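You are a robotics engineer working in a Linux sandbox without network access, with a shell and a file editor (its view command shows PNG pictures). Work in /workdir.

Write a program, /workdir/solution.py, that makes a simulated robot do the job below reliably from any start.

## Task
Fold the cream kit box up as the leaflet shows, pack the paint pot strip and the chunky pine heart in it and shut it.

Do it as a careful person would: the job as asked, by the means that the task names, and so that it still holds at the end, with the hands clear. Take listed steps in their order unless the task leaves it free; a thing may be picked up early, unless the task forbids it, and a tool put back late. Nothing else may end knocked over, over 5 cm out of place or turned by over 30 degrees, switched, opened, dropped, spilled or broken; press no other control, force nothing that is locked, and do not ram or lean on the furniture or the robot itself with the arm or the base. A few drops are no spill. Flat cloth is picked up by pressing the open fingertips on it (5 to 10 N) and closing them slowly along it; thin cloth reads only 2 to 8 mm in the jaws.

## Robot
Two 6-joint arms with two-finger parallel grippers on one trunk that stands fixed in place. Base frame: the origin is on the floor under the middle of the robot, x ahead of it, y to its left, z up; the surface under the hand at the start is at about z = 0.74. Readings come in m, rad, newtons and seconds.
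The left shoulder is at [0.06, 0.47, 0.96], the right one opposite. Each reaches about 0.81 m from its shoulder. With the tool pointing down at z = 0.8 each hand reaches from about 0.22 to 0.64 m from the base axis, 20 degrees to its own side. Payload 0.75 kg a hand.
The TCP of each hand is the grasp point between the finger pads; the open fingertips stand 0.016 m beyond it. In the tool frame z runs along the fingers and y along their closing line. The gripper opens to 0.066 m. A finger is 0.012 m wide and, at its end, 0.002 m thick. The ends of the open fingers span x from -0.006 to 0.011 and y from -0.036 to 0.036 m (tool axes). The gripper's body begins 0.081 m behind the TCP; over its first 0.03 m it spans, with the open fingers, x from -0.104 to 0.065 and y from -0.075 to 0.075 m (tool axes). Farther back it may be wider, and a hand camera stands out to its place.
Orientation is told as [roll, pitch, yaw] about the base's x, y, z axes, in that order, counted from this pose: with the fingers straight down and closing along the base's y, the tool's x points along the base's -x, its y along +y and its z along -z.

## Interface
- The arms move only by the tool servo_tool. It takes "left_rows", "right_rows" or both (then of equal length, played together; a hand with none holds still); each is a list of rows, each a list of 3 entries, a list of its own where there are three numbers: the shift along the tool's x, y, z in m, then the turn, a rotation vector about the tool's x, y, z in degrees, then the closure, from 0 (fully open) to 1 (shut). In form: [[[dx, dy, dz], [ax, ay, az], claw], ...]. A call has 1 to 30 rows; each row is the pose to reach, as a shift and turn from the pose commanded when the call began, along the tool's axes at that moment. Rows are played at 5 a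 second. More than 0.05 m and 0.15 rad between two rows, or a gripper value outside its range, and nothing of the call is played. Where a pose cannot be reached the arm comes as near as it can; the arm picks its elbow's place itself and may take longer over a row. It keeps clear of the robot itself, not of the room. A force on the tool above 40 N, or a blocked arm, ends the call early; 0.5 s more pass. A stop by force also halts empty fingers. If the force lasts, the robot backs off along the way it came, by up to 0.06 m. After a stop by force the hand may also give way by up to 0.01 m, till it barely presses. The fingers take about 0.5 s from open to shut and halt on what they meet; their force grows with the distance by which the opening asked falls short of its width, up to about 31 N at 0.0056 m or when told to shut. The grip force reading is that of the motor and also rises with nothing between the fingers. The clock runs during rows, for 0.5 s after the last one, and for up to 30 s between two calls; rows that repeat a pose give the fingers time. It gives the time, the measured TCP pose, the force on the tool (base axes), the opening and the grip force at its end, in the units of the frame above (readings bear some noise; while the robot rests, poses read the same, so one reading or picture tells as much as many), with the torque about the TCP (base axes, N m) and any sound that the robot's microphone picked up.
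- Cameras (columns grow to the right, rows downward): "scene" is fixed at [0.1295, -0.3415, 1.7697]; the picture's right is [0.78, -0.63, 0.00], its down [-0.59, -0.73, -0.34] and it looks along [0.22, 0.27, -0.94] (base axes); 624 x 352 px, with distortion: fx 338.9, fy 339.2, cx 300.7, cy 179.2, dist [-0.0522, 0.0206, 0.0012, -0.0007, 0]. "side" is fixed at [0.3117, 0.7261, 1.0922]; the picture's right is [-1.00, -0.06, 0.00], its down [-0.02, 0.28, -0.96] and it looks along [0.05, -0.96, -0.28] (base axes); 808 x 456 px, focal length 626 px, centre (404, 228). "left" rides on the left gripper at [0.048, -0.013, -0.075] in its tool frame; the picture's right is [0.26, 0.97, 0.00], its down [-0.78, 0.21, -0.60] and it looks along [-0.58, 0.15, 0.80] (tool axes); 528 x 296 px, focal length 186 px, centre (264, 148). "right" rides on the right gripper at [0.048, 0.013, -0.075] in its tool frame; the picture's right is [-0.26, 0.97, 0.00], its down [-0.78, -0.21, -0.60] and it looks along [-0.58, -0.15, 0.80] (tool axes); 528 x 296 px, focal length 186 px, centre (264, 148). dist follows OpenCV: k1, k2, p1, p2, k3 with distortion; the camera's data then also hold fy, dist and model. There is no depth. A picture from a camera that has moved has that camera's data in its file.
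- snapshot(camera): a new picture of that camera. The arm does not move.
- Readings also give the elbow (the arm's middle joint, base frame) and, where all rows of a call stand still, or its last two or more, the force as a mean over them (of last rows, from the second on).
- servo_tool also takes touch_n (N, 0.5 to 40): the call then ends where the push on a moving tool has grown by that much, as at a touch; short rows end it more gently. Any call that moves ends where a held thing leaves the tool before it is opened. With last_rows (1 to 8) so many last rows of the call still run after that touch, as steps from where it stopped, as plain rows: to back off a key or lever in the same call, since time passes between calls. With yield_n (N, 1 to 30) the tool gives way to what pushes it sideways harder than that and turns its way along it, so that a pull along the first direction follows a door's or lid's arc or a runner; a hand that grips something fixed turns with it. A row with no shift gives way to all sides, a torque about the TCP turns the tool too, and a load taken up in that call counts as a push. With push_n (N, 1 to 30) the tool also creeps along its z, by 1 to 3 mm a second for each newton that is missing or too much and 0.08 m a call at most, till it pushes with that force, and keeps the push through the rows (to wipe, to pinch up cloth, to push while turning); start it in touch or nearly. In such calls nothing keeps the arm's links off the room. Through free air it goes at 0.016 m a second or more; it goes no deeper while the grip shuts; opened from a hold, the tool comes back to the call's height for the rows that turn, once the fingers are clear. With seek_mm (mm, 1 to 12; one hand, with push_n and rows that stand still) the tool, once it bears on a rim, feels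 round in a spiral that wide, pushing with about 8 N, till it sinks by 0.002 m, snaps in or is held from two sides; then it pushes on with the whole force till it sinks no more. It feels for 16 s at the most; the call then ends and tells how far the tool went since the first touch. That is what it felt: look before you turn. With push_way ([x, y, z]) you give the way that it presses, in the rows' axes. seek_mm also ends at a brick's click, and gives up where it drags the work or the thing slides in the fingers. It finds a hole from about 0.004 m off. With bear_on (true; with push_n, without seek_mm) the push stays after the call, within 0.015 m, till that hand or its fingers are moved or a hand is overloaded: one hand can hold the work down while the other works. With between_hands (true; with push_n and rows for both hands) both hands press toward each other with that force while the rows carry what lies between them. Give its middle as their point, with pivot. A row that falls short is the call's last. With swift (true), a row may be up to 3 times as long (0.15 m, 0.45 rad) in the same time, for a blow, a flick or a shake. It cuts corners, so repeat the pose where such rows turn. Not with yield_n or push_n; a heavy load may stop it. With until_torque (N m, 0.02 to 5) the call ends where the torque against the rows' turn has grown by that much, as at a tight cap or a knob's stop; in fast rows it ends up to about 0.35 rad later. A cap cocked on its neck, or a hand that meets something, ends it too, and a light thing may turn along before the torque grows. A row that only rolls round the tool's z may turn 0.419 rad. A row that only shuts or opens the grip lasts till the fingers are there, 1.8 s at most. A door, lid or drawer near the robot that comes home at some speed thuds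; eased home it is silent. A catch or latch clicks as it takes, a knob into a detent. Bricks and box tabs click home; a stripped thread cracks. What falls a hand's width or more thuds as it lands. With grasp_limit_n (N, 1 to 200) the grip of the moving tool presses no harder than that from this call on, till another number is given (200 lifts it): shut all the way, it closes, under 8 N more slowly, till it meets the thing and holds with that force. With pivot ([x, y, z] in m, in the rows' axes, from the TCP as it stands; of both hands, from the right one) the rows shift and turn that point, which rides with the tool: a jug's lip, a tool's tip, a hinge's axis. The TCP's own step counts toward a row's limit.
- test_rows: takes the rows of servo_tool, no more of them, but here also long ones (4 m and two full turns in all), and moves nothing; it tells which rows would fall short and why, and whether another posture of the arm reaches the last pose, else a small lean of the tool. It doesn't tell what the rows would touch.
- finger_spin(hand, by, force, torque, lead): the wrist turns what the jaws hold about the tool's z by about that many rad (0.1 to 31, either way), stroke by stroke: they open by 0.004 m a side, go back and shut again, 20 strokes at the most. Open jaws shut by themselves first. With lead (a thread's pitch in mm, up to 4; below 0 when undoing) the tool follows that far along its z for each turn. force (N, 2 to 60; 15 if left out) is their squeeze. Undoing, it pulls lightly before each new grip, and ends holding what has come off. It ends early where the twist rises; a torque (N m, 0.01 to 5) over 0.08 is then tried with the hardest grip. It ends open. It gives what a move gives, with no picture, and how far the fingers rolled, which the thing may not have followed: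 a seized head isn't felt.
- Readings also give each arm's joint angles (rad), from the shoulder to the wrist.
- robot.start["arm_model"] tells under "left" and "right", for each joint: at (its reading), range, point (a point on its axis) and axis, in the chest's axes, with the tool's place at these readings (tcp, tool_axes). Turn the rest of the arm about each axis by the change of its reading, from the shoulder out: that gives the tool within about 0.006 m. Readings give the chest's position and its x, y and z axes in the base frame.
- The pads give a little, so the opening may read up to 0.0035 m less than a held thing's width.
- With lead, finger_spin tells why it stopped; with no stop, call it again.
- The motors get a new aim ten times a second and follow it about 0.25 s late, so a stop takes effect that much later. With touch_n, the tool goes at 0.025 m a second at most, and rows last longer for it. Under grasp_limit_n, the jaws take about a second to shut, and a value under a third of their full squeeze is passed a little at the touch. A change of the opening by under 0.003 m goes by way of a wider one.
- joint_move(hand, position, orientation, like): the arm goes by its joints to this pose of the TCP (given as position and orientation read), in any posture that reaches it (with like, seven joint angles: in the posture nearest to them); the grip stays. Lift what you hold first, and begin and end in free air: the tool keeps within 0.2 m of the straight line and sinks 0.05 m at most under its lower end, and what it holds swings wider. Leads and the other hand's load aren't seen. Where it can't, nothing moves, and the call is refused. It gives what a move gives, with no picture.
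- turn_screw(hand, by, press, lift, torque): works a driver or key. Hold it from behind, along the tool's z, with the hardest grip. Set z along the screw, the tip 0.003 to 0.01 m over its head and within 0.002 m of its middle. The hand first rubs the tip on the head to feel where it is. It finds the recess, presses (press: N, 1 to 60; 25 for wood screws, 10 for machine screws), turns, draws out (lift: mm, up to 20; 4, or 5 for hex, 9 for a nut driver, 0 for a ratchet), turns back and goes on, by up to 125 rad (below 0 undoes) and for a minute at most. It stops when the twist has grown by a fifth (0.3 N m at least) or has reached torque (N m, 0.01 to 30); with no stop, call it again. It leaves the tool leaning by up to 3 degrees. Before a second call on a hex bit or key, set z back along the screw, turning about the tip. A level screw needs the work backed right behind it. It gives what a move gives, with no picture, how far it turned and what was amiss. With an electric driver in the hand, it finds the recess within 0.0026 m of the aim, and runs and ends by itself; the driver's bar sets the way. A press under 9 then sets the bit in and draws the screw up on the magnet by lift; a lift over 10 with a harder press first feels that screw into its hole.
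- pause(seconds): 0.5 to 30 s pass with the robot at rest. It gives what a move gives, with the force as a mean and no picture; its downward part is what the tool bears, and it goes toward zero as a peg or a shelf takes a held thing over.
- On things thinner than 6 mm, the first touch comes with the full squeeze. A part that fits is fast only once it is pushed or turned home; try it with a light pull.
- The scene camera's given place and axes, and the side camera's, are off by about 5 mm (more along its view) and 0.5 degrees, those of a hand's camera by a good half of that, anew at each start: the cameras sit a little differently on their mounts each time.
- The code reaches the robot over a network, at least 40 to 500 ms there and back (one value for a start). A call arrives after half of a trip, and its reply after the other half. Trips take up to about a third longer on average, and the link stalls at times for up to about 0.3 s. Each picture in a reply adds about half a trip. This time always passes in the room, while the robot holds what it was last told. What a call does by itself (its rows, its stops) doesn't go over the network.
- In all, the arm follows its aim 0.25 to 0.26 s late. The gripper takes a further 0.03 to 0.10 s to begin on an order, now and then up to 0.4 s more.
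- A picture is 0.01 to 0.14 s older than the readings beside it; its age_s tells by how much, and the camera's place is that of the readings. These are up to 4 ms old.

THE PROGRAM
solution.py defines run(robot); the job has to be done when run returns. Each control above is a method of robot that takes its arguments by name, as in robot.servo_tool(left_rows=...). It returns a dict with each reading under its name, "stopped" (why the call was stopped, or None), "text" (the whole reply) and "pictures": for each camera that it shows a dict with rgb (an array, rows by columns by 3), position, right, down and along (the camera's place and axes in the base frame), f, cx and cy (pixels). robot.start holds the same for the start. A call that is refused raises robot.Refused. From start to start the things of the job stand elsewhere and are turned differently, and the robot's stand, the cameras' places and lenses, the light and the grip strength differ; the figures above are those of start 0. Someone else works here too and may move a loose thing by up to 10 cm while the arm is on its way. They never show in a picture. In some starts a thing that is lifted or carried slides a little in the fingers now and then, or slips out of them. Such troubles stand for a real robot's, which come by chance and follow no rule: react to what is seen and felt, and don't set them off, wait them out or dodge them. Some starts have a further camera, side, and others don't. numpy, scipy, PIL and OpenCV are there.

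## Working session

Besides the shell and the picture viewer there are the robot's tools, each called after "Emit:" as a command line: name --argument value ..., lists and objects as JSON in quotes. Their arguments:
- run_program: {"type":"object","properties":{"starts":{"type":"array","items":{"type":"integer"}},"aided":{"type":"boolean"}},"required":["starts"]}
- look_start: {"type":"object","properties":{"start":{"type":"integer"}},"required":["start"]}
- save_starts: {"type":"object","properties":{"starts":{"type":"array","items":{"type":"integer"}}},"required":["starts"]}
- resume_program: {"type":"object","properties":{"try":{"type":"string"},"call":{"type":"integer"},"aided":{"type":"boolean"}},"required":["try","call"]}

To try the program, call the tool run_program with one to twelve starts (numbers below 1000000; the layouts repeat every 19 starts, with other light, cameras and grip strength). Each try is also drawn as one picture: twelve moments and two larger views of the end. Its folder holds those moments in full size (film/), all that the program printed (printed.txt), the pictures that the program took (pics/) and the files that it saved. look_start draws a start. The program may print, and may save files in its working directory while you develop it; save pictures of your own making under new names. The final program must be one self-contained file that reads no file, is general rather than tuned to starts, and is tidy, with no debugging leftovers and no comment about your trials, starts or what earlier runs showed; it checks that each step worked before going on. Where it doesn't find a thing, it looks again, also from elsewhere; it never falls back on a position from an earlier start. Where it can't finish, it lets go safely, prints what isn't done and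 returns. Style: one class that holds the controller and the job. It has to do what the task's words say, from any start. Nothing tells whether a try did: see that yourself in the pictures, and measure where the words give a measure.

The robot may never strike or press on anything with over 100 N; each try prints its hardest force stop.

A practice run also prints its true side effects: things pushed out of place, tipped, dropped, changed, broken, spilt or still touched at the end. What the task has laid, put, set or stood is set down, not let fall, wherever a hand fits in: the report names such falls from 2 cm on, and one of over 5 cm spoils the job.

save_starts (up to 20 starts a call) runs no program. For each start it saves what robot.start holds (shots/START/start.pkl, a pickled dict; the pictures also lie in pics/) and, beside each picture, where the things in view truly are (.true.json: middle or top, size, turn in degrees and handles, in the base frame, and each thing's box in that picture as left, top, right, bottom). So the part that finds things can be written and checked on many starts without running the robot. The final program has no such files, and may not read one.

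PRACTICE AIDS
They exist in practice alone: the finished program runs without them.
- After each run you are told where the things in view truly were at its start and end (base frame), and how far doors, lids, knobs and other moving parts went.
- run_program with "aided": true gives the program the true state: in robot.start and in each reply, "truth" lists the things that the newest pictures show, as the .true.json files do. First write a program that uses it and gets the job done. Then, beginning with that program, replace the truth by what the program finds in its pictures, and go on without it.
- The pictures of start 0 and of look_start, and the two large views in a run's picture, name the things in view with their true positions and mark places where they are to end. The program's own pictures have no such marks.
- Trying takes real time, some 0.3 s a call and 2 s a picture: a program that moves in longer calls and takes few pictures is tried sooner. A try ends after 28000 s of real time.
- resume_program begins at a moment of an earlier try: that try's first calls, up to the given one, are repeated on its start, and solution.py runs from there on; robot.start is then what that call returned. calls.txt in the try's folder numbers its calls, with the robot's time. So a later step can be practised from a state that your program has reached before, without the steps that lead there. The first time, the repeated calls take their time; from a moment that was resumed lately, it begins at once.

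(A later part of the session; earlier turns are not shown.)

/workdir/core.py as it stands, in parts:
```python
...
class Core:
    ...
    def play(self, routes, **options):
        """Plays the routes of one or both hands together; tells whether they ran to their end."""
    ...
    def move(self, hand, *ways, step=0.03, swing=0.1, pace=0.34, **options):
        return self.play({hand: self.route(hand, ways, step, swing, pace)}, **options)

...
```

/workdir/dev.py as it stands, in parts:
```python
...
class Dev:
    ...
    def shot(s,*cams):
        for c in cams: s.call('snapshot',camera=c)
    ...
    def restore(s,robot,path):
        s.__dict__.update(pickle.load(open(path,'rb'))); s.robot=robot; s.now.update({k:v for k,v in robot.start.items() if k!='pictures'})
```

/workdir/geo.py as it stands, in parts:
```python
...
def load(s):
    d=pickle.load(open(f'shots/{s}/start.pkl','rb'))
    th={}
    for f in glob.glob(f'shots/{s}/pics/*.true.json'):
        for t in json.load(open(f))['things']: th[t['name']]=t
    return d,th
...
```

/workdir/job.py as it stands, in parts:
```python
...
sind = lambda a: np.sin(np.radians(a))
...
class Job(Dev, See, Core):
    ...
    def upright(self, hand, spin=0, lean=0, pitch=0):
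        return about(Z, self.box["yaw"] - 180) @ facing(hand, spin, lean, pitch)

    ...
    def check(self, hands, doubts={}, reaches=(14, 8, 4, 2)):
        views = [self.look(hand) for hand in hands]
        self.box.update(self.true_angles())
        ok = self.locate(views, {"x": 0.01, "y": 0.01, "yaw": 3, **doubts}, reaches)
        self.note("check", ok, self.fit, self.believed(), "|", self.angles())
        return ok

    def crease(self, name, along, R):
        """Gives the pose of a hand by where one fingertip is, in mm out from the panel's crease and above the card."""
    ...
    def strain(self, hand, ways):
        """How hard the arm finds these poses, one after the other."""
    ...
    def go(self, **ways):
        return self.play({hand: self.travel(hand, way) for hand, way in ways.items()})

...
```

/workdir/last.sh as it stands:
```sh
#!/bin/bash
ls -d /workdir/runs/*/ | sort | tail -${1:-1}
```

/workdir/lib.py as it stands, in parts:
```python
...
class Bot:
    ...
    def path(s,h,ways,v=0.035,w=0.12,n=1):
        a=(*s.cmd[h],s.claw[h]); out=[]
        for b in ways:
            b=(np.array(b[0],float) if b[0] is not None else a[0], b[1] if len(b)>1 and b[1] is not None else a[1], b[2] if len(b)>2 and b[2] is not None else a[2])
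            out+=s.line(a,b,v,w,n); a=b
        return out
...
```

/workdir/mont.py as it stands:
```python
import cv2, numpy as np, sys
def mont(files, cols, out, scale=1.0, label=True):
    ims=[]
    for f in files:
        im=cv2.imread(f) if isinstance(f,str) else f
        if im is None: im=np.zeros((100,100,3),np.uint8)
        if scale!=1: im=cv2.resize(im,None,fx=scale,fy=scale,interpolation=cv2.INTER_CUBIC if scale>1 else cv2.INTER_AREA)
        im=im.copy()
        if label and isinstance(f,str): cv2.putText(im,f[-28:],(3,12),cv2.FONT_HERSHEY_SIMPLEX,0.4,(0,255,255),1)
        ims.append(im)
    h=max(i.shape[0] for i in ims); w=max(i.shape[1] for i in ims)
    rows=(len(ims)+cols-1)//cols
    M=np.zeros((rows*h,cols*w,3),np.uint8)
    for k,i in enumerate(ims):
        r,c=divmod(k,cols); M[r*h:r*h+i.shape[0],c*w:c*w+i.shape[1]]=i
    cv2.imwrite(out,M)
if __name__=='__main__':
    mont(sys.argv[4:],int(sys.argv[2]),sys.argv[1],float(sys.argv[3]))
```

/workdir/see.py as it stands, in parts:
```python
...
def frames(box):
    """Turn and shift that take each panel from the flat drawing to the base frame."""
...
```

```bash
cd /workdir; cat core.py; cat job.py
```

```text
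import numpy as np
from scipy.spatial.transform import Rotation

HANDS = ("left", "right")
JOINTS = [0, 1, 3, 4, 5, 6]
DOWN = np.diag([-1.0, 1.0, -1.0])
TIP = np.array([0.003, 0, 0.0175])
GAP = 0.066
PLAY = np.radians([0.14, 0.8, 0.48, 0.1, 0.22, 0.2])
SAG = np.radians(0.128)
GIVE = np.radians([0.85, 0.25, 0.22, 0.6, 0.4, 1.2])


def unit(v):
    v = np.asarray(v, float)
    return v / np.linalg.norm(v)


def turn(w):
    """Rotation matrix of a rotation vector."""
    a = np.sqrt(w[0] ** 2 + w[1] ** 2 + w[2] ** 2)
    if a < 1e-12:
        return np.eye(3)
    k = np.array([[0, -w[2], w[1]], [w[2], 0, -w[0]], [-w[1], w[0], 0]]) / a
    return np.eye(3) + np.sin(a) * k + (1 - np.cos(a)) * k @ k


def about(axis, degrees):
    return turn(unit(axis) * np.radians(degrees))


def rotvec(R):
    return Rotation.from_matrix(R).as_rotvec()


class Core:
    def __init__(self, robot):
        self.robot = robot
        self.now = {k: v for k, v in robot.start.items() if k != "pictures"}
        self.arm = {}
        chest = np.array(robot.start["chest position"])
        for hand in HANDS:
            m = robot.start["arm_model"][hand]
            self.arm[hand] = dict(
                at=np.array(m["at"])[JOINTS], range=np.array(m["range"])[JOINTS],
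                point=np.array(m["point"])[JOINTS] + chest, axis=[unit(m["axis"][j]) for j in JOINTS],
                tcp=np.array(m["tcp"]) + chest, axes=Rotation.from_matrix(np.array(m["tool_axes"]).T).as_matrix())
        self.error = {h: np.zeros(15) for h in HANDS}
        self.aim = {h: self.arm[h]["at"].copy() for h in HANDS}
        self.lead = {h: np.zeros(6) for h in HANDS}
        self.sent = {h: self.reading(h) for h in HANDS}
        self.claw = {h: 0.0 for h in HANDS}
        self.load = {h: np.zeros(6) for h in HANDS}
        self.bent = {h: self.aim[h].copy() for h in HANDS}

    def chain(self, hand, q):
        arm = self.arm[hand]
        R, t, points, axes = np.eye(3), np.zeros(3), [], []
        for point, axis, angle in zip(arm["point"], arm["axis"], q - arm["at"]):
            points.append(R @ point + t)
            axes.append(R @ axis)
            R = R @ turn(axis * angle)
            t = points[-1] - R @ point
        return R @ arm["tcp"] + t, R @ arm["axes"], np.array(points), np.array(axes)

    def inverse(self, hand, p, R, q):
        low, high = self.arm[hand]["range"].T
        for _ in range(40):
            at, facing, points, axes = self.chain(hand, q)
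            miss = np.r_[p - at, 0.2 * rotvec(R @ facing.T)]
            if np.linalg.norm(miss) < 2e-5:
                break
            J = np.hstack([np.cross(axes, at - points), 0.2 * axes]).T
            step = np.linalg.solve(J.T @ J + 2e-5 * np.eye(6), J.T @ miss)
            q = np.clip(q + step * min(1, 0.3 / np.abs(step).max()), low + 0.02, high - 0.02)
        return q, np.linalg.norm(miss)

    def sag(self, hand, q):
        """How far the arm's own weight bends each joint."""
        p, R, points, axes = self.chain(hand, q)
        loads = [(1, 0.8, 0.3 * points[1] + 0.7 * points[2]), (2, 0.35, (points[2] + points[3]) / 2),
                 (3, 0.4, (points[3] + points[4]) / 2), (5, 0.67, p - 0.118 * R[:, 2])]
        return SAG * np.array([sum(np.cross(at - points[i], [0, 0, -9.81 * kg]) @ axes[i] for link, kg, at in loads if link >= i)
                               for i in range(6)])

    def reading(self, hand):
        return (np.array(self.now[hand + "_position"]),
                Rotation.from_euler("xyz", self.now[hand + "_orientation"]).as_matrix() @ DOWN)

    def joints(self, hand):
        return self.inverse(hand, *self.reading(hand), np.array(self.now[hand + "_joint angles"])[JOINTS])[0]

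    def tip(self, hand, q=None):
        p, R = self.chain(hand, (self.joints(hand) if q is None else q) + self.error[hand][:6])[:2]
        return p + R @ TIP + self.error[hand][6:9], R

    def solve(self, hand, p, R, q=None):
        offset = self.error[hand][:6]
        q, miss = self.inverse(hand, p - R @ TIP - self.error[hand][6:9], R, (self.aim[hand] if q is None else q) + offset)
        return q - offset, miss

    def route(self, hand, ways, step=0.03, swing=0.1, pace=0.34):
        """Joint rows along straight legs through (place, axes, closure, wrench); None keeps what is."""
        q, claw, load = self.aim[hand], self.claw[hand], self.load[hand]
        p, R = self.tip(hand, q)
        rows = []
        for way in ways:
            p1, R1, claw1, load1 = [a if a is not None else b for a, b in zip((*way, None, None, None), (p, R, claw, load))]
            w = rotvec(R.T @ R1)
            n = int(max(np.linalg.norm(p1 - p) / step, np.linalg.norm(w) / swing, abs(claw1 - claw) / pace,
                        np.linalg.norm(load1 - load) / 8) + 0.999) or 1
            for t in np.arange(1, n + 1) / n:
                q, miss = self.solve(hand, p + (p1 - p) * t, R @ turn(w * t), q)
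                if miss > 0.002:
                    self.note("short", hand, np.round(p + (p1 - p) * t, 3), round(miss, 4), np.round(np.degrees(q)))
                rows.append((q, claw + (claw1 - claw) * t, load + (load1 - load) * t))
            p, R, claw, load = np.array(p1), R1, claw1, load1
        if claw != self.claw[hand] and len(rows) > 1:
            claws = [self.claw[hand]] + [row[1] for row in rows]
            rows = [(q, claw, load) for (q, _, load), claw in zip(rows + rows[-1:], claws)]
        return rows

    def command(self, hand, q, claw, load):
        """The pose to ask for, so that the soft arm gets to q and pushes with the wrench load."""
        p, R, points, axes = self.chain(hand, q)
        bent = q + GIVE * (np.hstack([np.cross(axes, p + R @ TIP - points), axes]) @ load)
        self.lead[hand] = np.clip(self.lead[hand] + 4 * (bent - self.bent[hand]), -PLAY, PLAY)
        self.aim[hand], self.bent[hand], self.claw[hand], self.load[hand] = q, bent, claw, load
        return self.chain(hand, bent + self.lead[hand] - self.sag(hand, q))[:2]

    def play(self, routes, **options):
        """Plays the routes of one or both hands together; tells whether they ran to their end."""
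        last = {hand: (*self.sent[hand], self.claw[hand]) for hand in routes}
        steps = []
        for i in range(max(len(rows) for rows in routes.values())):
            new = {}
            for hand, rows in routes.items():
                row = rows[min(i, len(rows) - 1)]
                new[hand] = (*self.command(hand, *row), row[1])
            spins = {hand: rotvec(last[hand][1].T @ new[hand][1]) for hand in routes}
            parts = int(max(max(np.linalg.norm(new[h][0] - last[h][0]) / 0.049, np.linalg.norm(spins[h]) / 0.148) for h in routes)) + 1
            for t in np.arange(1, parts + 1) / parts:
                steps.append({h: (p + t * (new[h][0] - p), R @ turn(t * spins[h]), claw + t * (new[h][2] - claw)) for h, (p, R, claw) in last.items()})
            last = new
        for first in range(0, len(steps), 30):
            call = {}
            for hand in routes:
                p0, R0 = self.sent[hand]
                poses = [step[hand] for step in steps[first:first + 30]]
                call[hand + "_rows"] = [[(R0.T @ (p - p0)).tolist(), np.degrees(rotvec(R0.T @ R)).tolist(), float(np.clip(claw, 0, 1))]
                                        for p, R, claw in poses]
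                self.sent[hand] = poses[-1][:2]
            reply = self.call("servo_tool", **call, **options)
            if any("out of reach" in key for key in reply):
                for hand in routes:
                    self.jump(hand, self.joints(hand))
                return False
            if reply["stopped"]:
                for hand in routes:
                    self.rest(hand, self.reading(hand), self.joints(hand))
                return False
        return True

    def rest(self, hand, pose, q):
        self.sent[hand], self.aim[hand], self.bent[hand] = pose, q, q
        self.lead[hand], self.load[hand] = np.zeros(6), np.zeros(6)

    def call(self, name, **arguments):
        reply = getattr(self.robot, name)(**arguments)
        self.now.update(reply)
        return reply

    def move(self, hand, *ways, step=0.03, swing=0.1, pace=0.34, **options):
        return self.play({hand: self.route(hand, ways, step, swing, pace)}, **options)

    def jump(self, hand, q):
        p, R = self.chain(hand, q - self.sag(hand, q))[:2]
        self.call("joint_move", hand=hand, position=p.tolist(), orientation=Rotation.from_matrix(R @ DOWN).as_euler("xyz").tolist(),
                  like=np.insert(q, 2, 0).tolist())
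        self.rest(hand, (p, R), q)

    def note(self, *a):
        pass
from dev import *
SIDE = {"left": 1, "right": -1}
sind = lambda a: np.sin(np.radians(a))
cosd = lambda a: np.cos(np.radians(a))


def facing(hand, spin=0, lean=0, pitch=0):
    """Tool axes: spun so that the camera is toward the other hand at 90, the wrist leaning to the own side and back."""
    return about(Y, -pitch) @ about(X, -SIDE[hand] * lean) @ about(Z, SIDE[hand] * spin) @ DOWN


class Job(Dev, See, Core):
    def __init__(self, robot):
        super().__init__(robot)
        self.mount, self.sights, self.fingers = {}, [], {}

    def both(self, ways, **options):
        return self.play({hand: self.route(hand, legs, 0.04, 0.12) for hand, legs in ways.items()}, **options)

    def aside(self, hand):
        return np.array([0.3, 0.36 * SIDE[hand], 0.96]), facing(hand, 20), 0, np.zeros(6)

    def begin(self):
        for hand in HANDS:
            self.fingers[hand] = self.find_fingers(hand, self.look(hand, self.robot.start["pictures"][hand]))
            self.error[hand][9:] = self.fingers[hand][0]
            self.jump(hand, self.joints(hand))
        self.both({hand: [self.aside(hand)] for hand in HANDS})
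        self.box, score = self.match_blank(View(self.call("snapshot", camera="scene")["pictures"]["scene"]))

    def study(self, hand, y, poses):
        for spin, lean, pitch, x, out, z in poses:
            self.both({hand: [(np.array([x, y + SIDE[hand] * out, TABLE + z]), facing(hand, spin, lean, pitch), 0)]})
            ok = self.sight(hand, self.look(hand))
            self.note("sight", hand, ok, self.fit)
        self.calibrate()
        self.note("cal", self.believed(), self.angles(), "rms", self.fit[0][30:].std().round(2), np.round(self.error[hand] * np.r_[[57.3] * 6, [1000] * 6, [57.3] * 3], 1))

    def spot(self, x, y, z=0, panel="floor"):
        """The base frame place of a point of the box, given in mm on a panel of the drawing and above its inner face."""
        R, t = frames(self.box)[panel]
        return t + R @ np.array([x, y, z + 1]) / 1000

    def upright(self, hand, spin=0, lean=0, pitch=0):
        return about(Z, self.box["yaw"] - 180) @ facing(hand, spin, lean, pitch)

    def touch(self, hand, force=4):
        """From just above a surface, presses on it with this force and no more."""
        p, R = self.tip(hand, self.aim[hand])
        self.move(hand, (p, R, None, np.r_[-4 * Z, 0, 0, 0]))
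        p[2] = self.tip(hand)[0][2]
        self.move(hand, (p, R, None, np.r_[-force * Z, 0, 0, 0]))

    def hold_down(self, hand, at, R, claw=0.0, force=20):
        """Sets both fingertips on the card and presses."""
        at = at + Z * 0.005 * abs(R[2, 0])
        self.go(**{hand: (at + 0.03 * Z, R, claw)})
        self.move(hand, (at,), step=0.008)
        self.touch(hand, force)
        self.stat("hold", hand)

    def let_up(self, hand, by=0.04):
        p = self.tip(hand, self.aim[hand])[0]
        self.move(hand, (p + 0.002 * Z, None, None, np.zeros(6)), (p + 0.012 * Z,), (p + by * Z,))

    def drag(self, hand, x, y, yaw):
        p, R = self.tip(hand, self.aim[hand])
        spin = about(Z, yaw - self.box["yaw"])
        self.move(hand, (np.array([x, y, 0]) + spin @ (p - [self.box["x"], self.box["y"], 0]), spin @ R), step=0.012, swing=0.05)
        self.box.update(x=x, y=y, yaw=yaw)
        self.stat("dragged", hand)

    def check(self, hands, doubts={}, reaches=(14, 8, 4, 2)):
        views = [self.look(hand) for hand in hands]
        self.box.update(self.true_angles())
        ok = self.locate(views, {"x": 0.01, "y": 0.01, "yaw": 3, **doubts}, reaches)
        self.note("check", ok, self.fit, self.believed(), "|", self.angles())
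        return ok

    def crease(self, name, along, R):
        """Gives the pose of a hand by where one fingertip is, in mm out from the panel's crease and above the card."""
        panel = PANELS[name]
        B, t = frames(self.box)[panel["parent"]]
        out = B @ panel["way"]
        origin = t + B @ (panel["at"] + along / 1000 * np.abs(np.cross(Z, panel["way"]))) + Z * (CARD / 2 + 0.005 * abs(R[2, 0]))

        def pose(finger, u, z, gap=66, tilt=0, force=0):
            arm = (cosd(tilt) * out + sind(tilt) * Z) * finger * gap / 2000
            return (origin + (u * out + z * Z) / 1000 - arm, about(np.cross(out, Z), tilt) @ R, 1 - gap / 66,
                    np.r_[-force * Z, np.cross(arm, -force * Z)])
        self.st = lambda tag, hand: self.tips(tag, hand, origin, out)
        return pose

    def tips(self, tag, hand, origin, out):
        p, R = self.tip(hand)
        y = R[:, 1] * np.sign(R[:, 1] @ out)
        M = np.array([out, Z])
        g = self.now[hand + "_opening"]
        self.note(tag, "in", mm(M @ (p - y * g / 2 - origin)), "out", mm(M @ (p + y * g / 2 - origin)), f"tilt {np.degrees(np.arcsin(y[2])):.1f}",
                  "F", np.round(M @ self.now[hand + "_wrist_force"]), mm(g), self.now[hand + "_grip_force"], self.angles())

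    def posture(self, hand, p, R):
        """The arm's joints for a pose, with the wrist in its usual posture."""
        shoulder = self.arm[hand]["point"][0]
        waist = SIDE[hand] * -np.arctan2(p[1] - shoulder[1], p[0] - shoulder[0])
        found = [self.solve(hand, p, R, np.array([waist, 0.4, 1.7, 0, 0.9, roll])) for roll in (-2, 0, 2)]
        return min(found, key=lambda f: 1000 * f[1] + abs(f[0][3]))

    def strain(self, hand, ways):
        """How hard the arm finds these poses, one after the other."""
        q, miss = self.posture(hand, *ways[0][:2])
        cost = 1000 * miss + 0.1 * abs(q[5])
        for way in ways[1:]:
            last, (q, miss) = q, self.solve(hand, *way[:2], q)
            cost += 1000 * miss + 0.1 * abs(q - last).max() + 10 * max(abs(q[5]) - 2.9, 0)
        return cost

    def travel(self, hand, way, height=0.09):
        """The rows that take a hand up, across by its joints and down to a pose."""
        p, R = self.tip(hand, self.aim[hand])
        rows = self.route(hand, [(np.r_[p[:2], max(p[2], TABLE + height)], R, None, np.zeros(6))], 0.04)
        over = np.r_[way[0][:2], max(way[0][2], TABLE + height)]
        start, end = rows[-1][0], self.posture(hand, over, way[1])[0]
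        n = int(max(np.linalg.norm(over - p) / 0.04, abs(end - start).max() / 0.13, 2)) + 1
        for t in np.arange(1, n + 1) / n:
            q = start + (end - start) * t
            at, facing = self.tip(hand, q)
            if at[2] < TABLE + height:
                q = self.solve(hand, np.r_[at[:2], TABLE + height], facing, q)[0]
            rows.append((q, self.claw[hand] + (way[2] - self.claw[hand]) * t, np.zeros(6)))
        n = int((over[2] - way[0][2]) / 0.025) + 1
        for t in np.arange(1, n + 1) / n:
            rows.append((self.solve(hand, over + (way[0] - over) * t, way[1], rows[-1][0])[0], way[2], np.zeros(6)))
        return rows

    def go(self, **ways):
        return self.play({hand: self.travel(hand, way) for hand, way in ways.items()})

    def shift(self, hand, x, y, yaw=180):
        for _ in range(3):
            if np.hypot(x - self.box["x"], y - self.box["y"]) < 0.006 and abs(yaw - self.box["yaw"]) < 2:
                break
            self.hold_down(hand, self.spot(0, 30), self.upright(hand, 0), force=8)
            self.drag(hand, x, y, yaw)
            self.let_up(hand, 0.08)
            view = self.look(hand)
            self.box.update(self.match_blank(view, self.box)[0])
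            self.locate([view], dict(x=.01, y=.01, yaw=3))
            self.note("shifted", self.believed(), self.fit)

    def pinch(self, hand, name, along, length, N=15, t0=-0.8):
        d = 7
        spin = 90 if PANELS[name]["way"][0] else 0
        spin = min((spin, spin - 180, spin + 180), key=lambda spin: self.strain(
            hand, [self.crease(name, along, self.upright(hand, spin))(-1, -d, 0, 60, a) for a in range(0, 41, 10)]))
        self.go(**{hand: self.crease(name, along, self.upright(hand, spin))(-1, -d, 25)})
        assert self.check([hand])
        pose = self.crease(name, along, self.upright(hand, spin))
        self.move(hand, pose(-1, -d, 6, 66, t0), pose(-1, -d, 1, 66, t0), pose(-1, -d, 0, 66, t0, 5), step=0.005)
        self.st(f"{name} {spin} down", hand)
        off = self.tip(hand)[0] - self.tip(hand, self.aim[hand])[0]
        u, z = -d + 1000 * off @ frames(self.box)["floor"][0] @ PANELS[name]["way"], 1000 * off[2]
        d = -u
        wide, tight = min(length + d + 2.5, 62.5), length + d - 3
        self.move(hand, pose(-1, u, z, 66, t0, N), pose(-1, u, z, wide, t0, N), pose(-1, u, z, wide, -2.4, N), pace=0.07)
        self.st("near", hand)
        self.play({hand: [(self.aim[hand], 1 - tight / 66, self.load[hand])] * 2})
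        self.st("shut", hand)
        firm = lambda way: (*way[:2], 1 - tight / 66, way[3])
        self.move(hand, *[firm(pose(-1, u, z + 2 * sind(a), tight + 2, a, N)) for a in range(0, 41, 8)], swing=0.145)
        self.st("up", hand)
        self.move(hand, pose(-1, u, z + 1.6, 66, 40, self.load[hand][2] and N), pose(-1, u, 4, 66, 40), pose(-1, u, 20, 66, 30), pose(-1, u, 40, 66, 0), pace=0.1, swing=0.14)
        assert self.check([hand])


POSES = [(0, 0, -20, 0.30, 0, 0.16), (60, 20, 0, 0.34, 0.02, 0.12), (95, 0, 20, 0.40, 0.10, 0.10), (105, 25, 0, 0.36, 0.03, 0.11),
         (-60, 10, 0, 0.31, 0.12, 0.12), (-90, 30, -10, 0.33, 0.0, 0.09), (0, 30, 10, 0.33, 0.0, 0.09)]
```

```bash
cd /workdir; cat see.py; cat dev.py; cat solution.py; cat show.sh
```

```text
import cv2
from core import *

X, Y, Z = np.eye(3)
TABLE = 0.74
CARD = 0.002
# The blank in mm (x to the box's right, y toward its lid): parent panel, a point of the crease, the way
# from the crease into the panel, and the outline from one end of the crease to the other.
MIDDLE = {
    "floor": (None, (0, 0), (0, 1), [(76.2, -80.6), (76.2, 80.6)]),
    "front": ("floor", (0, -80.6), (0, -1), [(76, -80.6), (76, -133)]),
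    "ridge": ("front", (0, -133), (0, -1), [(76, -133), (73, -138.9)]),
    "inner": ("ridge", (0, -138.9), (0, -1), [(73.2, -138.9), (70.7, -191), (61, -191), (61, -193), (25, -193), (25, -191)]),
    "back": ("floor", (0, 80.6), (0, 1), [(76, 80.6), (76, 133.1)]),
    "lid": ("back", (0, 133.1), (0, 1), [(76, 133.1), (72, 138), (72, 279), (72, 286.2)]),
    "flap": ("lid", (0, 286.2), (0, 1), [(67.5, 286.2), (56.5, 330)])}
PAIRED = {
    "side": ("floor", (76.2, 0), (1, 0), [(76.2, -77.4), (129, -77.4), (129, 77.4), (76.2, 77.4)]),
    "front ear": ("side", (103, -77.7), (0, -1), [(78, -77.7), (78, -136.1), (117.8, -136.1), (127.5, -116.6), (127.5, -77.7)]),
    "back ear": ("side", (103, 77.7), (0, 1), [(78, 77.7), (78, 136.1), (117.8, 136.1), (127.5, 116.6), (127.5, 77.7)]),
    "wing": ("lid", (72, 210), (1, 0), [(72, 138), (84, 141), (100, 156), (110.6, 173), (117.3, 189), (117.3, 262.3), (72, 279.4)])}
# One open finger's outline in the tool frame: up the ridge, across the end and down the pad's edge.
FINGER = np.array([[12.27, 42.02, -4], [8.38, 32.78, 16], [-1.63, 32.64, 16], [-8.19, 34.28, -4]]) / 1000
# How far each reading may be off: six joints, the arm's stand, and the shift and turn of the camera on its mount.
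DOUBT = np.r_[np.radians([1, 1, 1, 2, 3, 5]), [0.004] * 3, [0.003] * 3, [0.005] * 3]


def panels():
    """Every panel of the blank, in metres, with points along its cut edges and their outward normals."""
    found = {}
    for name, (parent, at, way, half) in MIDDLE.items():
        found[name] = parent, at, way, half + [(-x, y) for x, y in half[::-1]], 1
    for name, (parent, at, way, outline) in PAIRED.items():
        for hand, sign in (("right", 1), ("left", -1)):
            found[f"{hand} {name}"] = (parent if parent in MIDDLE else f"{hand} {parent}"), at, way, outline, sign
    for name, (parent, at, way, outline, sign) in found.items():
        outline = np.array(outline) * [sign, 1] / 1000
        spin = np.sign(cv2.contourArea(np.float32(outline * 1000), True))
        points, normals = [], []
        for a, b in zip(outline, np.roll(outline, -1, 0)):
            length = np.linalg.norm(b - a)
            for t in np.arange(0.003, length - 0.0025, 0.004):
                points.append([*(a + (b - a) * t / length), 0])
                normals.append([spin * (b - a)[1] / length, -spin * (b - a)[0] / length, 0])
        found[name] = dict(parent=parent, at=np.array([sign * at[0], at[1], 0]) / 1000, way=np.array([sign * way[0], way[1], 0.0]),
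                           outline=outline, points=np.array(points), normals=np.array(normals))
    return found


PANELS = panels()


def inside(outline, points):
    a, b = outline[None], np.roll(outline, -1, 0)[None]
    x, y = points[:, :1], points[:, 1:2]
    crossing = a[..., 0] + (y - a[..., 1]) * (b[..., 0] - a[..., 0]) / (b[..., 1] - a[..., 1] + 1e-12)
    return (((a[..., 1] > y) != (b[..., 1] > y)) & (x < crossing)).sum(1) % 2 == 1


def frames(box):
    """Turn and shift that take each panel from the flat drawing to the base frame."""
    placed = {"floor": (about(Z, box["yaw"]), np.array([box["x"], box["y"], TABLE + CARD / 2]))}
    for name, panel in PANELS.items():
        if panel["parent"]:
            R, t = placed[panel["parent"]]
            fold = about(np.cross(panel["way"], Z), box.get(name, 0))
            placed[name] = R @ fold, t + R @ (panel["at"] - fold @ panel["at"])
    return placed


class View:
    """A picture together with the place of its camera."""

    def __init__(self, picture):
        self.lens = picture
        self.rgb = picture["rgb"]
        self.log = np.log(self.rgb.astype(np.float32) + 8)
        self.at = np.array(picture["position"])
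        self.axes = Rotation.from_matrix(np.array([picture["right"], picture["down"], picture["along"]]).T).as_matrix()

    def project(self, points, nudge=np.zeros(6)):
        seen = (points - self.at - nudge[:3]) @ turn(nudge[3:]) @ self.axes
        depth = np.where(seen[..., 2] > 0.01, seen[..., 2], 1e-4)
        x, y = np.clip(seen[..., 0] / depth, -2.5, 2.5), np.clip(seen[..., 1] / depth, -2.5, 2.5)
        k1, k2, p1, p2, k3 = self.lens.get("dist", np.zeros(5))
        r = x * x + y * y
        swell = 1 + r * (k1 + r * (k2 + r * k3))
        x, y = x * swell + 2 * p1 * x * y + p2 * (r + 2 * x * x), y * swell + p1 * (r + 2 * y * y) + 2 * p2 * x * y
        return np.stack([self.lens["cx"] + self.lens["f"] * x, self.lens["cy"] + self.lens.get("fy", self.lens["f"]) * y], -1) - 0.5

    def sample(self, pixels):
        """Logarithm of the colour at these pixels; black beyond the picture."""
        pixels = np.float32(pixels)
        return cv2.remap(self.log, pixels[..., 0], pixels[..., 1], cv2.INTER_LINEAR, borderValue=(2, 2, 2))

    def nudge(self, by):
        self.at, self.axes = self.at + by[:3], turn(by[3:]) @ self.axes


class See:
    def match_blank(self, view, near=None):
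        """Lays the flat drawing over the table as the view shows it; gives the best place and its score."""
        cell = 0.004
        xs, ys = np.arange(-0.1, 1.0, cell), np.arange(-0.9, 0.7, cell)
        colour = view.sample(view.project(np.stack(np.broadcast_arrays(xs, ys[:, None], TABLE), -1)))
        pale, lit = colour[..., 2] - colour[..., 0], colour.mean(-1) > np.log(80)
        work = np.outer(abs(ys + 0.1) < 0.5, abs(xs - 0.4) < 0.2)
        if (lit & work).sum() < 500:
            return None, 0
        wood = np.percentile(pale[lit & work], 20)
        card = np.float32(np.where(lit, np.clip((pale - wood - 0.17) / 0.1, -1, 1), 0))
        best = None, 0
        for yaw in np.arange(0, 360, 3.0) if near is None else near["yaw"] + np.arange(-10, 11, 2.0):
            shape = np.zeros((185, 185), np.uint8)
            for panel in PANELS.values():
                cv2.fillPoly(shape, [np.int32(16 * (92 + panel["outline"] @ about(Z, yaw)[:2, :2].T / cell))], 1, shift=4)
            shape = cv2.morphologyEx(shape, cv2.MORPH_CLOSE, np.ones((3, 3)))
            rim = np.float32(shape) - cv2.blur(np.float32(shape), (9, 9))
            score = cv2.filter2D(card, -1, rim / abs(rim).sum(), borderType=cv2.BORDER_CONSTANT)
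            score *= work if near is None else np.hypot(xs - near["x"], ys[:, None] - near["y"]) < 0.07
            row, column = np.unravel_index(score.argmax(), score.shape)
            if score.max() > best[1]:
                best = dict(x=xs[column], y=ys[row], yaw=yaw), score.max()
        return best

    def rim_points(self, view, box):
        """Points on the box's edges that the view can see: panel, place on it, outward normal, and whether card lies behind."""
        placed = frames(box)
        names = np.concatenate([[name] * len(panel["points"]) for name, panel in PANELS.items()])
        normals = np.vstack([panel["normals"] for panel in PANELS.values()])
        points = np.vstack([panel["points"] + Z * CARD / 2 * np.sign((view.at - placed[name][1]) @ placed[name][0][:, 2])
                            for name, panel in PANELS.items()])
        on, off = self.placed(placed, names, points - 0.001 * normals), self.placed(placed, names, points + 0.004 * normals)
        hidden, backed = np.zeros((2, len(points)), bool)
        for name, (R, t) in placed.items():
            eye = (view.at - t) @ R
            for where, found, limit in ((on, hidden, 0.975), (off, backed, 50)):
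                ray = (where - view.at) @ R
                part = -eye[2] / (ray[:, 2] + 1e-12)
                found |= (names != name) & (part > 0) & (part < limit) & inside(PANELS[name]["outline"], eye + part[:, None] * ray)
        return names[~hidden], points[~hidden], normals[~hidden], backed[~hidden]

    def placed(self, placed, names, points):
        out = np.empty_like(points)
        for name, (R, t) in placed.items():
            out[names == name] = points[names == name] @ R.T + t
        return out

    def find_edges(self, view, box, reach):
        """Looks across each edge, up to reach pixels from where it is expected, for the step from card to wood."""
        names, points, normals, backed = self.rim_points(view, box)
        placed = frames(box)
        at, ahead, out = [view.project(self.placed(placed, names, points + 0.001 * way)) for way in (0, np.cross(Z, normals), normals)]
        along = (ahead - at) / (np.linalg.norm(ahead - at, axis=1, keepdims=True) + 1e-9)
        across = along[:, ::-1] * [-1, 1]
        across *= np.sign(((out - at) * across).sum(1, keepdims=True))
        steps = np.arange(-reach - 3, reach + 3.01, 0.5)
        line = np.mean([view.sample(at[:, None] + steps[:, None] * across[:, None] + k * along[:, None]) for k in (-1.2, 0, 1.2)], 0)
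        sums = np.cumsum(np.pad(line, ((0, 0), (1, 0), (0, 0))), 1)
        drop = (2 * sums[:, 4:-4] - sums[:, :-8] - sums[:, 8:]) / 4
        steps = steps[3:-4] + 0.25
        dark = cv2.blur(np.float32(line.mean(-1) < np.log(70)), (15, 1))[:, 3:-4] > 0.25
        strength = np.where(dark, 0, drop[..., 2] - drop[..., 0])
        best = np.clip(strength.argmax(1), 1, len(steps) - 2)
        a, b, c = [strength[np.arange(len(at)), best + k] for k in (-1, 0, 1)]
        offset = steps[best] + 0.25 * np.clip((a - c) / np.minimum(a - 2 * b + c, -1e-6), -2, 2)
        good = (b > 0.07) & ~backed & (abs(offset) < reach)
        self.expected = (~backed & ~dark[:, len(steps) // 2]).sum()
        return names[good], points[good], (at + offset[:, None] * across)[good], across[good]

    def place_camera(self, view, box, reaches=(12, 8, 5, 3, 2)):
        """Moves the view's camera till the box's edges fit; gives the weight of the fit, or None if it is poor."""
        for reach in reaches:
            names, points, pixels, across = self.find_edges(view, box, reach)
            if len(points) < 30:
                return None
            points = self.placed(frames(box), names, points)
            for _ in range(4):
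                misses = [((view.project(points, by) - pixels) * across).sum(1) for by in np.vstack([np.zeros(6), 1e-5 * np.eye(6)])]
                miss, slopes = misses[0], (np.array(misses[1:]) - misses[0]).T / 1e-5
                weighted = slopes / (1 + (miss / max(0.4, reach / 5)) ** 2)[:, None]
                view.nudge(-np.linalg.solve(weighted.T @ slopes + reach * np.diag([3e3] * 3 + [1e2] * 3), weighted.T @ miss))
        self.fit = len(points), self.expected, np.median(abs(miss))
        return weighted.T @ slopes if (abs(miss) < 1).sum() > 0.6 * self.expected else None

    def camera(self, hand, q, error):
        p, R = self.chain(hand, q + error[:6])[:2]
        at, axes = self.mount[hand]
        return p + error[6:9] + R @ (at + error[9:12]), R @ turn(error[12:]) @ axes

    def look(self, hand, picture=None):
        view = View(picture or self.call("snapshot", camera=hand)["pictures"][hand])
        p, R = self.reading(hand)
        self.mount.setdefault(hand, (R.T @ (view.at - p), R.T @ view.axes))
        view.q = self.joints(hand)
        view.at, view.axes = self.camera(hand, view.q, self.error[hand])
        return view

    def find_fingers(self, hand, view):
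        """Tells how the camera sits on its mount from where the open fingers show: shift and turn, and their weight."""
        view = View(view.lens)
        view.at, view.axes = self.mount[hand]
        grey, by = view.rgb.astype(np.float32).mean(2), np.zeros(6)
        ends = np.array([finger[k:k + 2] for finger in (FINGER, FINGER[::-1] * [1, -1, 1]) for k in range(3)])
        points = (ends[:, :1] + np.linspace(0.15, 0.85, 10)[:, None] * (ends[:, 1:] - ends[:, :1])).reshape(-1, 3)
        prior = np.diag(1 / DOUBT[9:] ** 2)
        for reach in (16, 10, 6, 3, 2, 2):
            along = np.repeat(view.project(ends[:, 1], by) - view.project(ends[:, 0], by), 10, 0)
            across = along[:, ::-1] * [-1, 1] / np.linalg.norm(along, axis=1, keepdims=True)
            at, steps = view.project(points, by), np.arange(-reach - 2, reach + 2.01, 0.25)
            across *= np.sign(across[15] @ (at[15] - at[5] / 2 - at[25] / 2))
            line = np.float32(at[:, None] + steps[:, None] * across[:, None])
            line = cv2.remap(grey, line[..., 0], line[..., 1], cv2.INTER_LINEAR)
            rise = np.maximum(line[:, 4:] - line[:, :-4], 0) * (line[:, :-4] < 90)
            rise *= abs(np.arange(rise.shape[1]) - rise.argmax(1)[:, None]) <= 6
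            pixels = at + across * (rise @ steps[2:-2] / (rise.sum(1) + 1e-9))[:, None]
            for _ in range(3):
                misses = [((view.project(points, by + d) - pixels) * across).sum(1) for d in np.vstack([np.zeros(6), 1e-5 * np.eye(6)])]
                miss, slopes = misses[0], (np.array(misses[1:]) - misses[0]).T / 1e-5
                weighted = slopes * ((rise.max(1) > 15) / (0.4 + (miss / max(0.8, reach / 3)) ** 2))[:, None]
                by = by - np.linalg.solve(weighted.T @ slopes + prior, weighted.T @ miss + prior @ by)
        self.fit = np.median(abs(miss))
        return by, weighted.T @ slopes + prior

    def sight(self, hand, view):
        """Finds the flat blank in a hand's view, and keeps where that puts the camera as seen from the blank."""
        seen, score = self.match_blank(view, self.box)
        if score < 0.08:
            return False
        R = about(Z, self.box["yaw"] - seen["yaw"])
        view.at, view.axes = R @ (view.at - [seen["x"], seen["y"], 0]) + [self.box["x"], self.box["y"], 0], R @ view.axes
        weight = self.place_camera(view, self.box)
        if weight is None:
            return False
        R, t = frames(self.box)["floor"]
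        spread = np.linalg.inv(weight + np.eye(6)) + np.diag([0.0003] * 3 + [0.001] * 3) ** 2
        self.sights.append((hand, view.q, R.T @ (view.at - t), R.T @ view.axes, np.linalg.cholesky(np.linalg.inv(spread)).T))
        return True

    def calibrate(self):
        """Fits the errors of both arms, and the blank's place, to all sights of the blank and of the fingers."""
        def misses(guess):
            error = dict(zip(HANDS, guess[:30].reshape(2, 15) * DOUBT))
            R, t = about(Z, guess[32]), np.r_[guess[30:32] / 100, TABLE + CARD / 2]
            out = [guess[:30]]
            for hand, q, at, axes, weight in self.sights:
                p, facing = self.camera(hand, q, error[hand])
                out.append(weight @ np.r_[p - t - R @ at, rotvec(facing @ (R @ axes).T)])
            for hand, (by, weight) in self.fingers.items():
                out.append(np.linalg.cholesky(weight).T @ (error[hand][9:] - by))
            return np.concatenate(out)

        guess = np.r_[self.error["left"] / DOUBT, self.error["right"] / DOUBT, 100 * self.box["x"], 100 * self.box["y"], self.box["yaw"]]
        for limit in (1e3, 1e3, 6, 3, 3):
            miss = misses(guess)
            slopes = np.array([misses(guess + by) - miss for by in 1e-4 * np.eye(len(guess))]).T / 1e-4
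            weighted = slopes / (1 + (miss / limit) ** 2)[:, None]
            guess -= np.linalg.solve(weighted.T @ slopes, weighted.T @ miss)
        self.error = dict(zip(HANDS, guess[:30].reshape(2, 15) * DOUBT))
        self.box.update(x=guess[30] / 100, y=guess[31] / 100, yaw=guess[32])
        self.fit = miss, np.sqrt(np.diag(np.linalg.inv(weighted.T @ slopes)))

    def locate(self, views, doubts, reaches=(10, 6, 3, 2)):
        """Fits the named measures of the box, each doubted by so much, to the views; tells whether the edges fit."""
        keys, before = list(doubts), dict(self.box)
        scale = np.r_[list(doubts.values()), ([0.0005] * 3 + [0.002] * 3) * len(views)]
        guess = np.zeros(len(scale))
        state = lambda guess: {**before, **{key: before.get(key, 0) + by for key, by in zip(keys, guess * scale)}}
        for reach in reaches:
            edges, expected = [], 0
            for view in views:
                edges.append(self.find_edges(view, state(guess), reach))
                expected += self.expected

            def misses(guess):
                placed, nudges = frames(state(guess)), (guess * scale)[len(keys):].reshape(-1, 6)
                return np.concatenate([((view.project(self.placed(placed, names, points), by) - pixels) * across).sum(1)
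                                       for view, by, (names, points, pixels, across) in zip(views, nudges, edges)])

            if sum(len(found[0]) for found in edges) < 20:
                return False
            for _ in range(3):
                miss = misses(guess)
                slopes = np.array([misses(guess + by) - miss for by in 1e-3 * np.eye(len(guess))]).T / 1e-3
                weighted = slopes / (1 + (miss / max(0.5, reach / 4)) ** 2)[:, None]
                firmness = weighted.T @ slopes + np.eye(len(guess))
                guess -= np.linalg.solve(firmness, weighted.T @ miss + guess)
        self.doubt = dict(zip(keys, np.sqrt(np.diag(np.linalg.inv(firmness))) * scale))
        self.fit = int((abs(miss) < 1).sum()), int(expected), round(float(np.median(abs(miss))), 2)
        if (abs(miss) < 1).sum() < 0.5 * expected:
            return False
        self.box = state(guess)
        return True
import pickle, numpy as np, os, glob
from see import *
np.set_printoptions(suppress=True,linewidth=200)
def mm(v): return np.round(np.array(v)*1000,1)
NAME={'right side':'right side','left side':'left side','right front ear':'right front ear','left front ear':'left front ear','right back ear':'right back ear','left back ear':'left back ear','front wall':'front','wall top':'ridge','inner wall':'inner','back wall':'back','lid':'lid','right lid wing':'right wing','left lid wing':'left wing','lid flap':'flap'}
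def short(n): return n if ' ' not in n else n[0].upper()+n.split()[1][0]
def draw(S,view,box,name):
    im=cv2.resize(view.rgb[...,::-1],None,fx=2,fy=2,interpolation=cv2.INTER_CUBIC)
    names,pts,nr,backed=S.rim_points(view,box)
    for u,b in zip(view.project(S.placed(frames(box),names,pts)),backed):
        if abs(u).max()<2000: cv2.circle(im,(int(u[0]*2+1),int(u[1]*2+1)),1,(255,0,0) if b else (0,0,255),-1)
    cv2.imwrite(name,im)
class Dev:
    calls=0
    def note(s,*a):
        if a[0]=='short':
            if getattr(s,'shorted',-1)==s.calls: return
            s.shorted=s.calls
        with open('log.txt','a') as f: print(f"[{s.calls} {s.now.get('t'):.0f}]",*a,file=f)
    def call(s,name,**k):
        s.calls+=1; r=super().call(name,**k)
        for key in r:
            if not key.startswith(('left_','right_','chest','left joints','right joints')) and key not in('t','text','stopped','truth','pictures','taken','stops so far'): s.note('REPLY',key[:24],str(r[key])[:90])
        if name=='snapshot':
            with open('pics.pkl','ab') as f: pickle.dump(dict(call=s.calls,cam=k['camera'],pic=r['pictures'][k['camera']],now={a:b for a,b in s.now.items() if a not in('pictures','text','arm_model')},box=dict(getattr(s,'box',{})),error=s.error),f)
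        return r
    def things(s): return {t['name'].replace('cream kit box ',''):t for t in s.now.get('truth',[])}
    def true_angles(s): t=s.things(); return {v:t[k]['now'] for k,v in NAME.items() if k in t}
    def angles(s):
        b=s.things().get('cream kit box',{})
        return ' '.join(f"{short(k)}={v:.0f}" for k,v in s.true_angles().items() if abs(v)>0.6)+(f" box={b['centre'][0]*1000:.0f},{b['centre'][1]*1000:.0f},{b['yaw']%360:.0f}" if b else '')+(f" tilt={b.get('tilt')}" if b.get('tilt') else '')
    def believed(s): b=s.box; return f"{b['x']*1000:.1f},{b['y']*1000:.1f},{b['yaw']:.1f} "+' '.join(f"{short(k)}={v:.0f}" for k,v in b.items() if k in PANELS and abs(v)>0.6)
    def shot(s,*cams):
        for c in cams: s.call('snapshot',camera=c)
    def stat(s,tag,hand):
        p,R=s.tip(hand); a,Ra=s.tip(hand,s.aim[hand]); B,o=frames(s.box)['floor']; o=o-0.001*Z
        s.note(tag,hand[0],'tip',mm(B.T@(p-o)),'lag',mm(B.T@(p-a)),'F',np.round(B.T@s.now[hand+'_wrist_force']),'op',mm(s.now[hand+'_opening']),s.now[hand+'_grip_force'],s.angles())
    def keep(s,name):
        d={k:v for k,v in s.__dict__.items() if k not in('robot','st')}; d['now']={k:v for k,v in s.now.items() if k!='pictures'}
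        pickle.dump(d,open(f'state_{name}.pkl','wb')); s.note('KEEP',name)
    def restore(s,robot,path):
        s.__dict__.update(pickle.load(open(path,'rb'))); s.robot=robot; s.now.update({k:v for k,v in robot.start.items() if k!='pictures'})
import sys; sys.path.insert(0,'/workdir')
from job import *
def run(robot):
    j=Job.__new__(Job); j.restore(robot,'/workdir/runs/026_start10/state_c.pkl')
    j.pinch('right','left side',30,52.8)
    j.pinch('right','right side',30,52.8)
    j.keep('d')
    j.pinch('right','right wing',15,45.3)
    j.pinch('right','left wing',15,45.3)
    j.pinch('right','flap',0,43.8)
    j.pinch('right','inner',0,52.1)
    j.keep('e')
#!/bin/bash
# show.sh [cam] [n] [cols] [scale]
d=$(/workdir/last.sh); sed 's/  */ /g;s/, 0.741//;s/\[ /[/g' $d/log.txt | cut -c1-260
[ -n "$1" ] && python3 /workdir/mont.py /workdir/v/a.png ${3:-4} ${4:-0.7} $(ls $d/pics/*.png | grep -v '/000_' | grep -E "$1" | tail -${2:-4})
exit 0
```

View /workdir/start0/pics/000_scene.png

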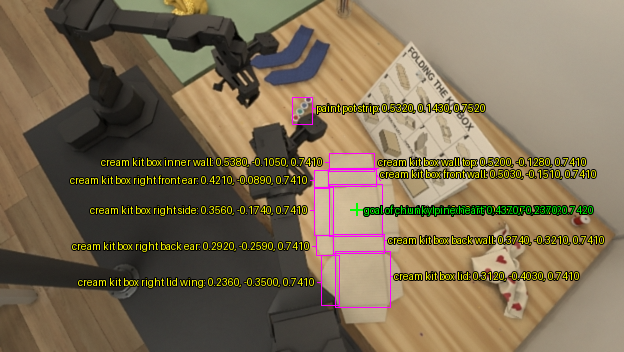

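```bash
cd /workdir; ls runs; ls shots/10/pics; python3 - <<'E'
import json
d=json.load(open('shots/10/pics/'+sorted(f for f in __import__('os').listdir('shots/10/pics') if 'scene' in f and 'true' in f)[0]))
for t in (d if isinstance(d,list) else d.get('things',d)): print(t)
E
```

```text
002_start10
003_start10
003_start9
004_start10
005_start10
006_start10
007_start10
008_start10
009_start10
010_start10
011_start10
012_start10
013_start10
014_start10
015_start13
016_start10
017_start10
018_start10
019_start10
020_start10
021_start10
021_start13
021_start17
021_start3
022_start10
023_start10
024_start10
025_start10
026_start10
027_start10
028_start10
029_start10
000_left.json
000_left.png
000_left.true.json
000_right.json
000_right.png
000_right.true.json
000_scene.json
000_scene.png
000_scene.true.json
000_side.json
000_side.png
000_side.true.json
{'name': 'cream kit box', 'centre': [0.382, -0.011, 0.741], 'size': [0.152, 0.161, 0.002], 'yaw': -172.0, 'tilt': 0, 'foot_top_z': [0.74, 0.742], 'box': [259, 172, 337, 220]}
{'name': 'paint pot strip', 'centre': [0.355, 0.302, 0.752], 'size': [0.11, 0.026, 0.024], 'yaw': -99.0, 'tilt': 0, 'foot_top_z': [0.74, 0.764], 'box': [226, 265, 269, 317]}
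{'name': 'cream kit box inside', 'top': [0.382, -0.012, 0.742], 'size': [0.126, 0.126], 'yaw': -172.0}
{'name': 'chunky pine heart', 'centre': [0.459, 0.251, 0.75], 'size': [0.058, 0.05, 0.02], 'yaw': 147.0, 'tilt': 0, 'foot_top_z': [0.74, 0.76], 'box': [201, 241, 230, 267]}
{'name': 'cream kit box right side', 'centre': [0.28, -0.025, 0.741], 'moves': 'turns', 'axis': [-0.14, 0.99, 0.0], 'pivot': [0.306, -0.021, 0.741], 'now': -0.0, 'shut_open': [90.0, 0.0], 'box': [325, 180, 358, 224]}
{'name': 'cream kit box back wall', 'centre': [0.396, -0.117, 0.741], 'moves': 'turns', 'axis': [-0.99, -0.14, 0.0], 'pivot': [0.393, -0.091, 0.741], 'now': -0.0, 'shut_open': [90.0, 0.0], 'box': [279, 161, 341, 179]}
{'name': 'cream kit box right back ear', 'centre': [0.295, -0.13, 0.741], 'handles': [[0.302, -0.152, 0.741]], 'moves': 'turns', 'axis': [-0.99, -0.14, 0.0], 'pivot': [0.29, -0.102, 0.741], 'now': 0.0, 'shut_open': [90.0, 0.0], 'box': [338, 168, 360, 183]}
{'name': 'cream kit box front wall', 'centre': [0.367, 0.095, 0.741], 'moves': 'turns', 'axis': [0.99, 0.14, 0.0], 'pivot': [0.371, 0.069, 0.741], 'now': -0.0, 'shut_open': [90.0, 0.0], 'box': [250, 210, 325, 236]}
{'name': 'cream kit box inner wall', 'centre': [0.359, 0.152, 0.741], 'handles': [[0.357, 0.17, 0.741]], 'moves': 'turns', 'axis': [0.99, 0.14, 0.0], 'pivot': [0.363, 0.127, 0.741], 'now': -0.0, 'shut_open': [90.0, 0.0], 'box': [244, 226, 319, 254]}
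{'name': 'cream kit box right front ear', 'centre': [0.266, 0.081, 0.741], 'handles': [[0.267, 0.104, 0.741]], 'moves': 'turns', 'axis': [0.99, 0.14, 0.0], 'pivot': [0.269, 0.052, 0.741], 'now': -0.0, 'shut_open': [90.0, 0.0], 'box': [321, 219, 348, 241]}
{'name': 'cream kit box left side', 'centre': [0.484, 0.003, 0.741], 'moves': 'turns', 'axis': [0.14, -0.99, 0.0], 'pivot': [0.457, -0.001, 0.741], 'now': -0.0, 'shut_open': [90.0, 0.0], 'box': [238, 170, 278, 209]}
{'name': 'cream kit box wall top', 'centre': [0.363, 0.124, 0.741], 'moves': 'turns', 'axis': [0.99, 0.14, 0.0], 'pivot': [0.364, 0.121, 0.741], 'now': -0.0, 'shut_open': [90.0, 0.0], 'box': [252, 225, 319, 237]}
{'name': 'cream kit box left back ear', 'centre': [0.498, -0.102, 0.741], 'handles': [[0.49, -0.126, 0.741]], 'moves': 'turns', 'axis': [-0.99, -0.14, 0.0], 'pivot': [0.495, -0.074, 0.741], 'now': 0.0, 'shut_open': [90.0, 0.0], 'box': [260, 159, 284, 172]}
{'name': 'cream kit box left front ear', 'centre': [0.469, 0.109, 0.741], 'handles': [[0.455, 0.13, 0.741]], 'moves': 'turns', 'axis': [0.99, 0.14, 0.0], 'pivot': [0.474, 0.08, 0.741], 'now': -0.0, 'shut_open': [90.0, 0.0], 'box': [232, 206, 258, 226]}
{'name': 'cream kit box lid', 'centre': [0.41, -0.218, 0.741], 'moves': 'turns', 'axis': [-0.99, -0.14, 0.0], 'pivot': [0.4, -0.143, 0.741], 'now': 0.0, 'shut_open': [90.0, 0.0], 'box': [286, 135, 349, 168]}
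{'name': 'blue sock', 'centre': [0.549, 0.345, 0.744], 'corners': [[0.41, 0.386, 0.745], [0.421, 0.34, 0.745], [0.701, 0.352, 0.746], [0.674, 0.402, 0.747]], 'top_z': 0.752, 'own_corners': [[0.408, 0.382, 0.745], [0.541, 0.279, 0.745], [0.701, 0.352, 0.746], [0.674, 0.402, 0.747]], 'lies_open': 1.0, 'neck': [0.521, 0.35, 0.741], 'box': [71, 253, 206, 321]}
```

```bash
cd /workdir; python3 - <<'E'
import re
s=open('job.py').read()
a=s.index('    def pinch('); b=s.index('POSES =')
s=s[:a]+'''    def felt(self, hand, name, finger):
        """Where a fingertip is, in mm out from the panel's crease and above the card, and the opening."""
        panel = PANELS[name]
        B, t = frames(self.box)[panel["parent"]]
        out = B @ panel["way"]
        p, R = self.tip(hand)
        gap = self.now[hand + "_opening"]
        at = p + finger * R[:, 1] * np.sign(R[:, 1] @ out) * gap / 2 - t - B @ panel["at"]
        return 1000 * at @ out, 1000 * at[2] - 1, 1000 * gap

    def pinch(self, hand, name, along, length, N=15, S=5, t1=-1.8, d=8):
        spin = 90 if PANELS[name]["way"][0] else 0
        spin = min((spin, spin - 180, spin + 180), key=lambda spin: self.strain(
            hand, [self.crease(name, along, self.upright(hand, spin))(-1, -d, 0, 60, a) for a in range(0, 41, 10)]))
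        gap = length + d
        self.go(**{hand: self.crease(name, along, self.upright(hand, spin))(1, length + 4, 25, gap, -3.5)})
        assert self.check([hand])
        pose = self.crease(name, along, self.upright(hand, spin))
        self.move(hand, *[pose(1, length + 4, z, gap, -3.5, f) for z, f in ((6, 0), (-1, 0), (-2, 3))], step=0.005)
        self.st(f"{name} {spin} down", hand)
        self.move(hand, pose(1, length - 4, -2, gap, -3.5, 3), step=0.003)
        self.st("slid", hand)
        u, z, gap = self.felt(hand, name, 1)
        u = u - gap
        self.move(hand, pose(-1, u, z + 2, gap, t1, N))
        self.st("press", hand)
        firm = lambda way: (*way[:2], 1, way[3])
        self.play({hand: [(self.aim[hand], 1, self.load[hand])] * 2}, grasp_limit_n=S)
        self.st("shut", hand)
        u, z, gap = self.felt(hand, name, -1)
        self.move(hand, *[firm(pose(-1, u, z + 2 * sind(a), gap - 1.5 * a / 40, a, N)) for a in range(0, 41, 8)], swing=0.145)
        self.shot(hand)
        self.st("up", hand)
        self.move(hand, pose(-1, u, z + 1.6, 66, 40, self.load[hand][2] and N), pose(-1, u, 4, 66, 40), pose(-1, u, 20, 66, 30), pose(-1, u, 40, 66, 0), pace=1, swing=0.14, grasp_limit_n=200)
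        assert self.check([hand])


'''+s[b:]
open('job.py','w').write(s)
E
cat > solution.py <<'E'
import sys; sys.path.insert(0,'/workdir')
from job import *
def run(robot):
    j=Job.__new__(Job); j.restore(robot,'/workdir/runs/026_start10/state_c.pkl')
    j.pinch('right','left side',30,52.8)
    j.pinch('right','right side',30,52.8)
    j.pinch('right','right wing',15,45.3)
    j.pinch('right','left wing',15,45.3)
    j.pinch('right','flap',0,43.8)
    j.pinch('right','inner',0,52.1,d=11)
E
sed -i 's#| cut -c1-260#| sed "s/ | .*box=/ | /" | cut -c1-230#' show.sh
```

```text
(no output)
```

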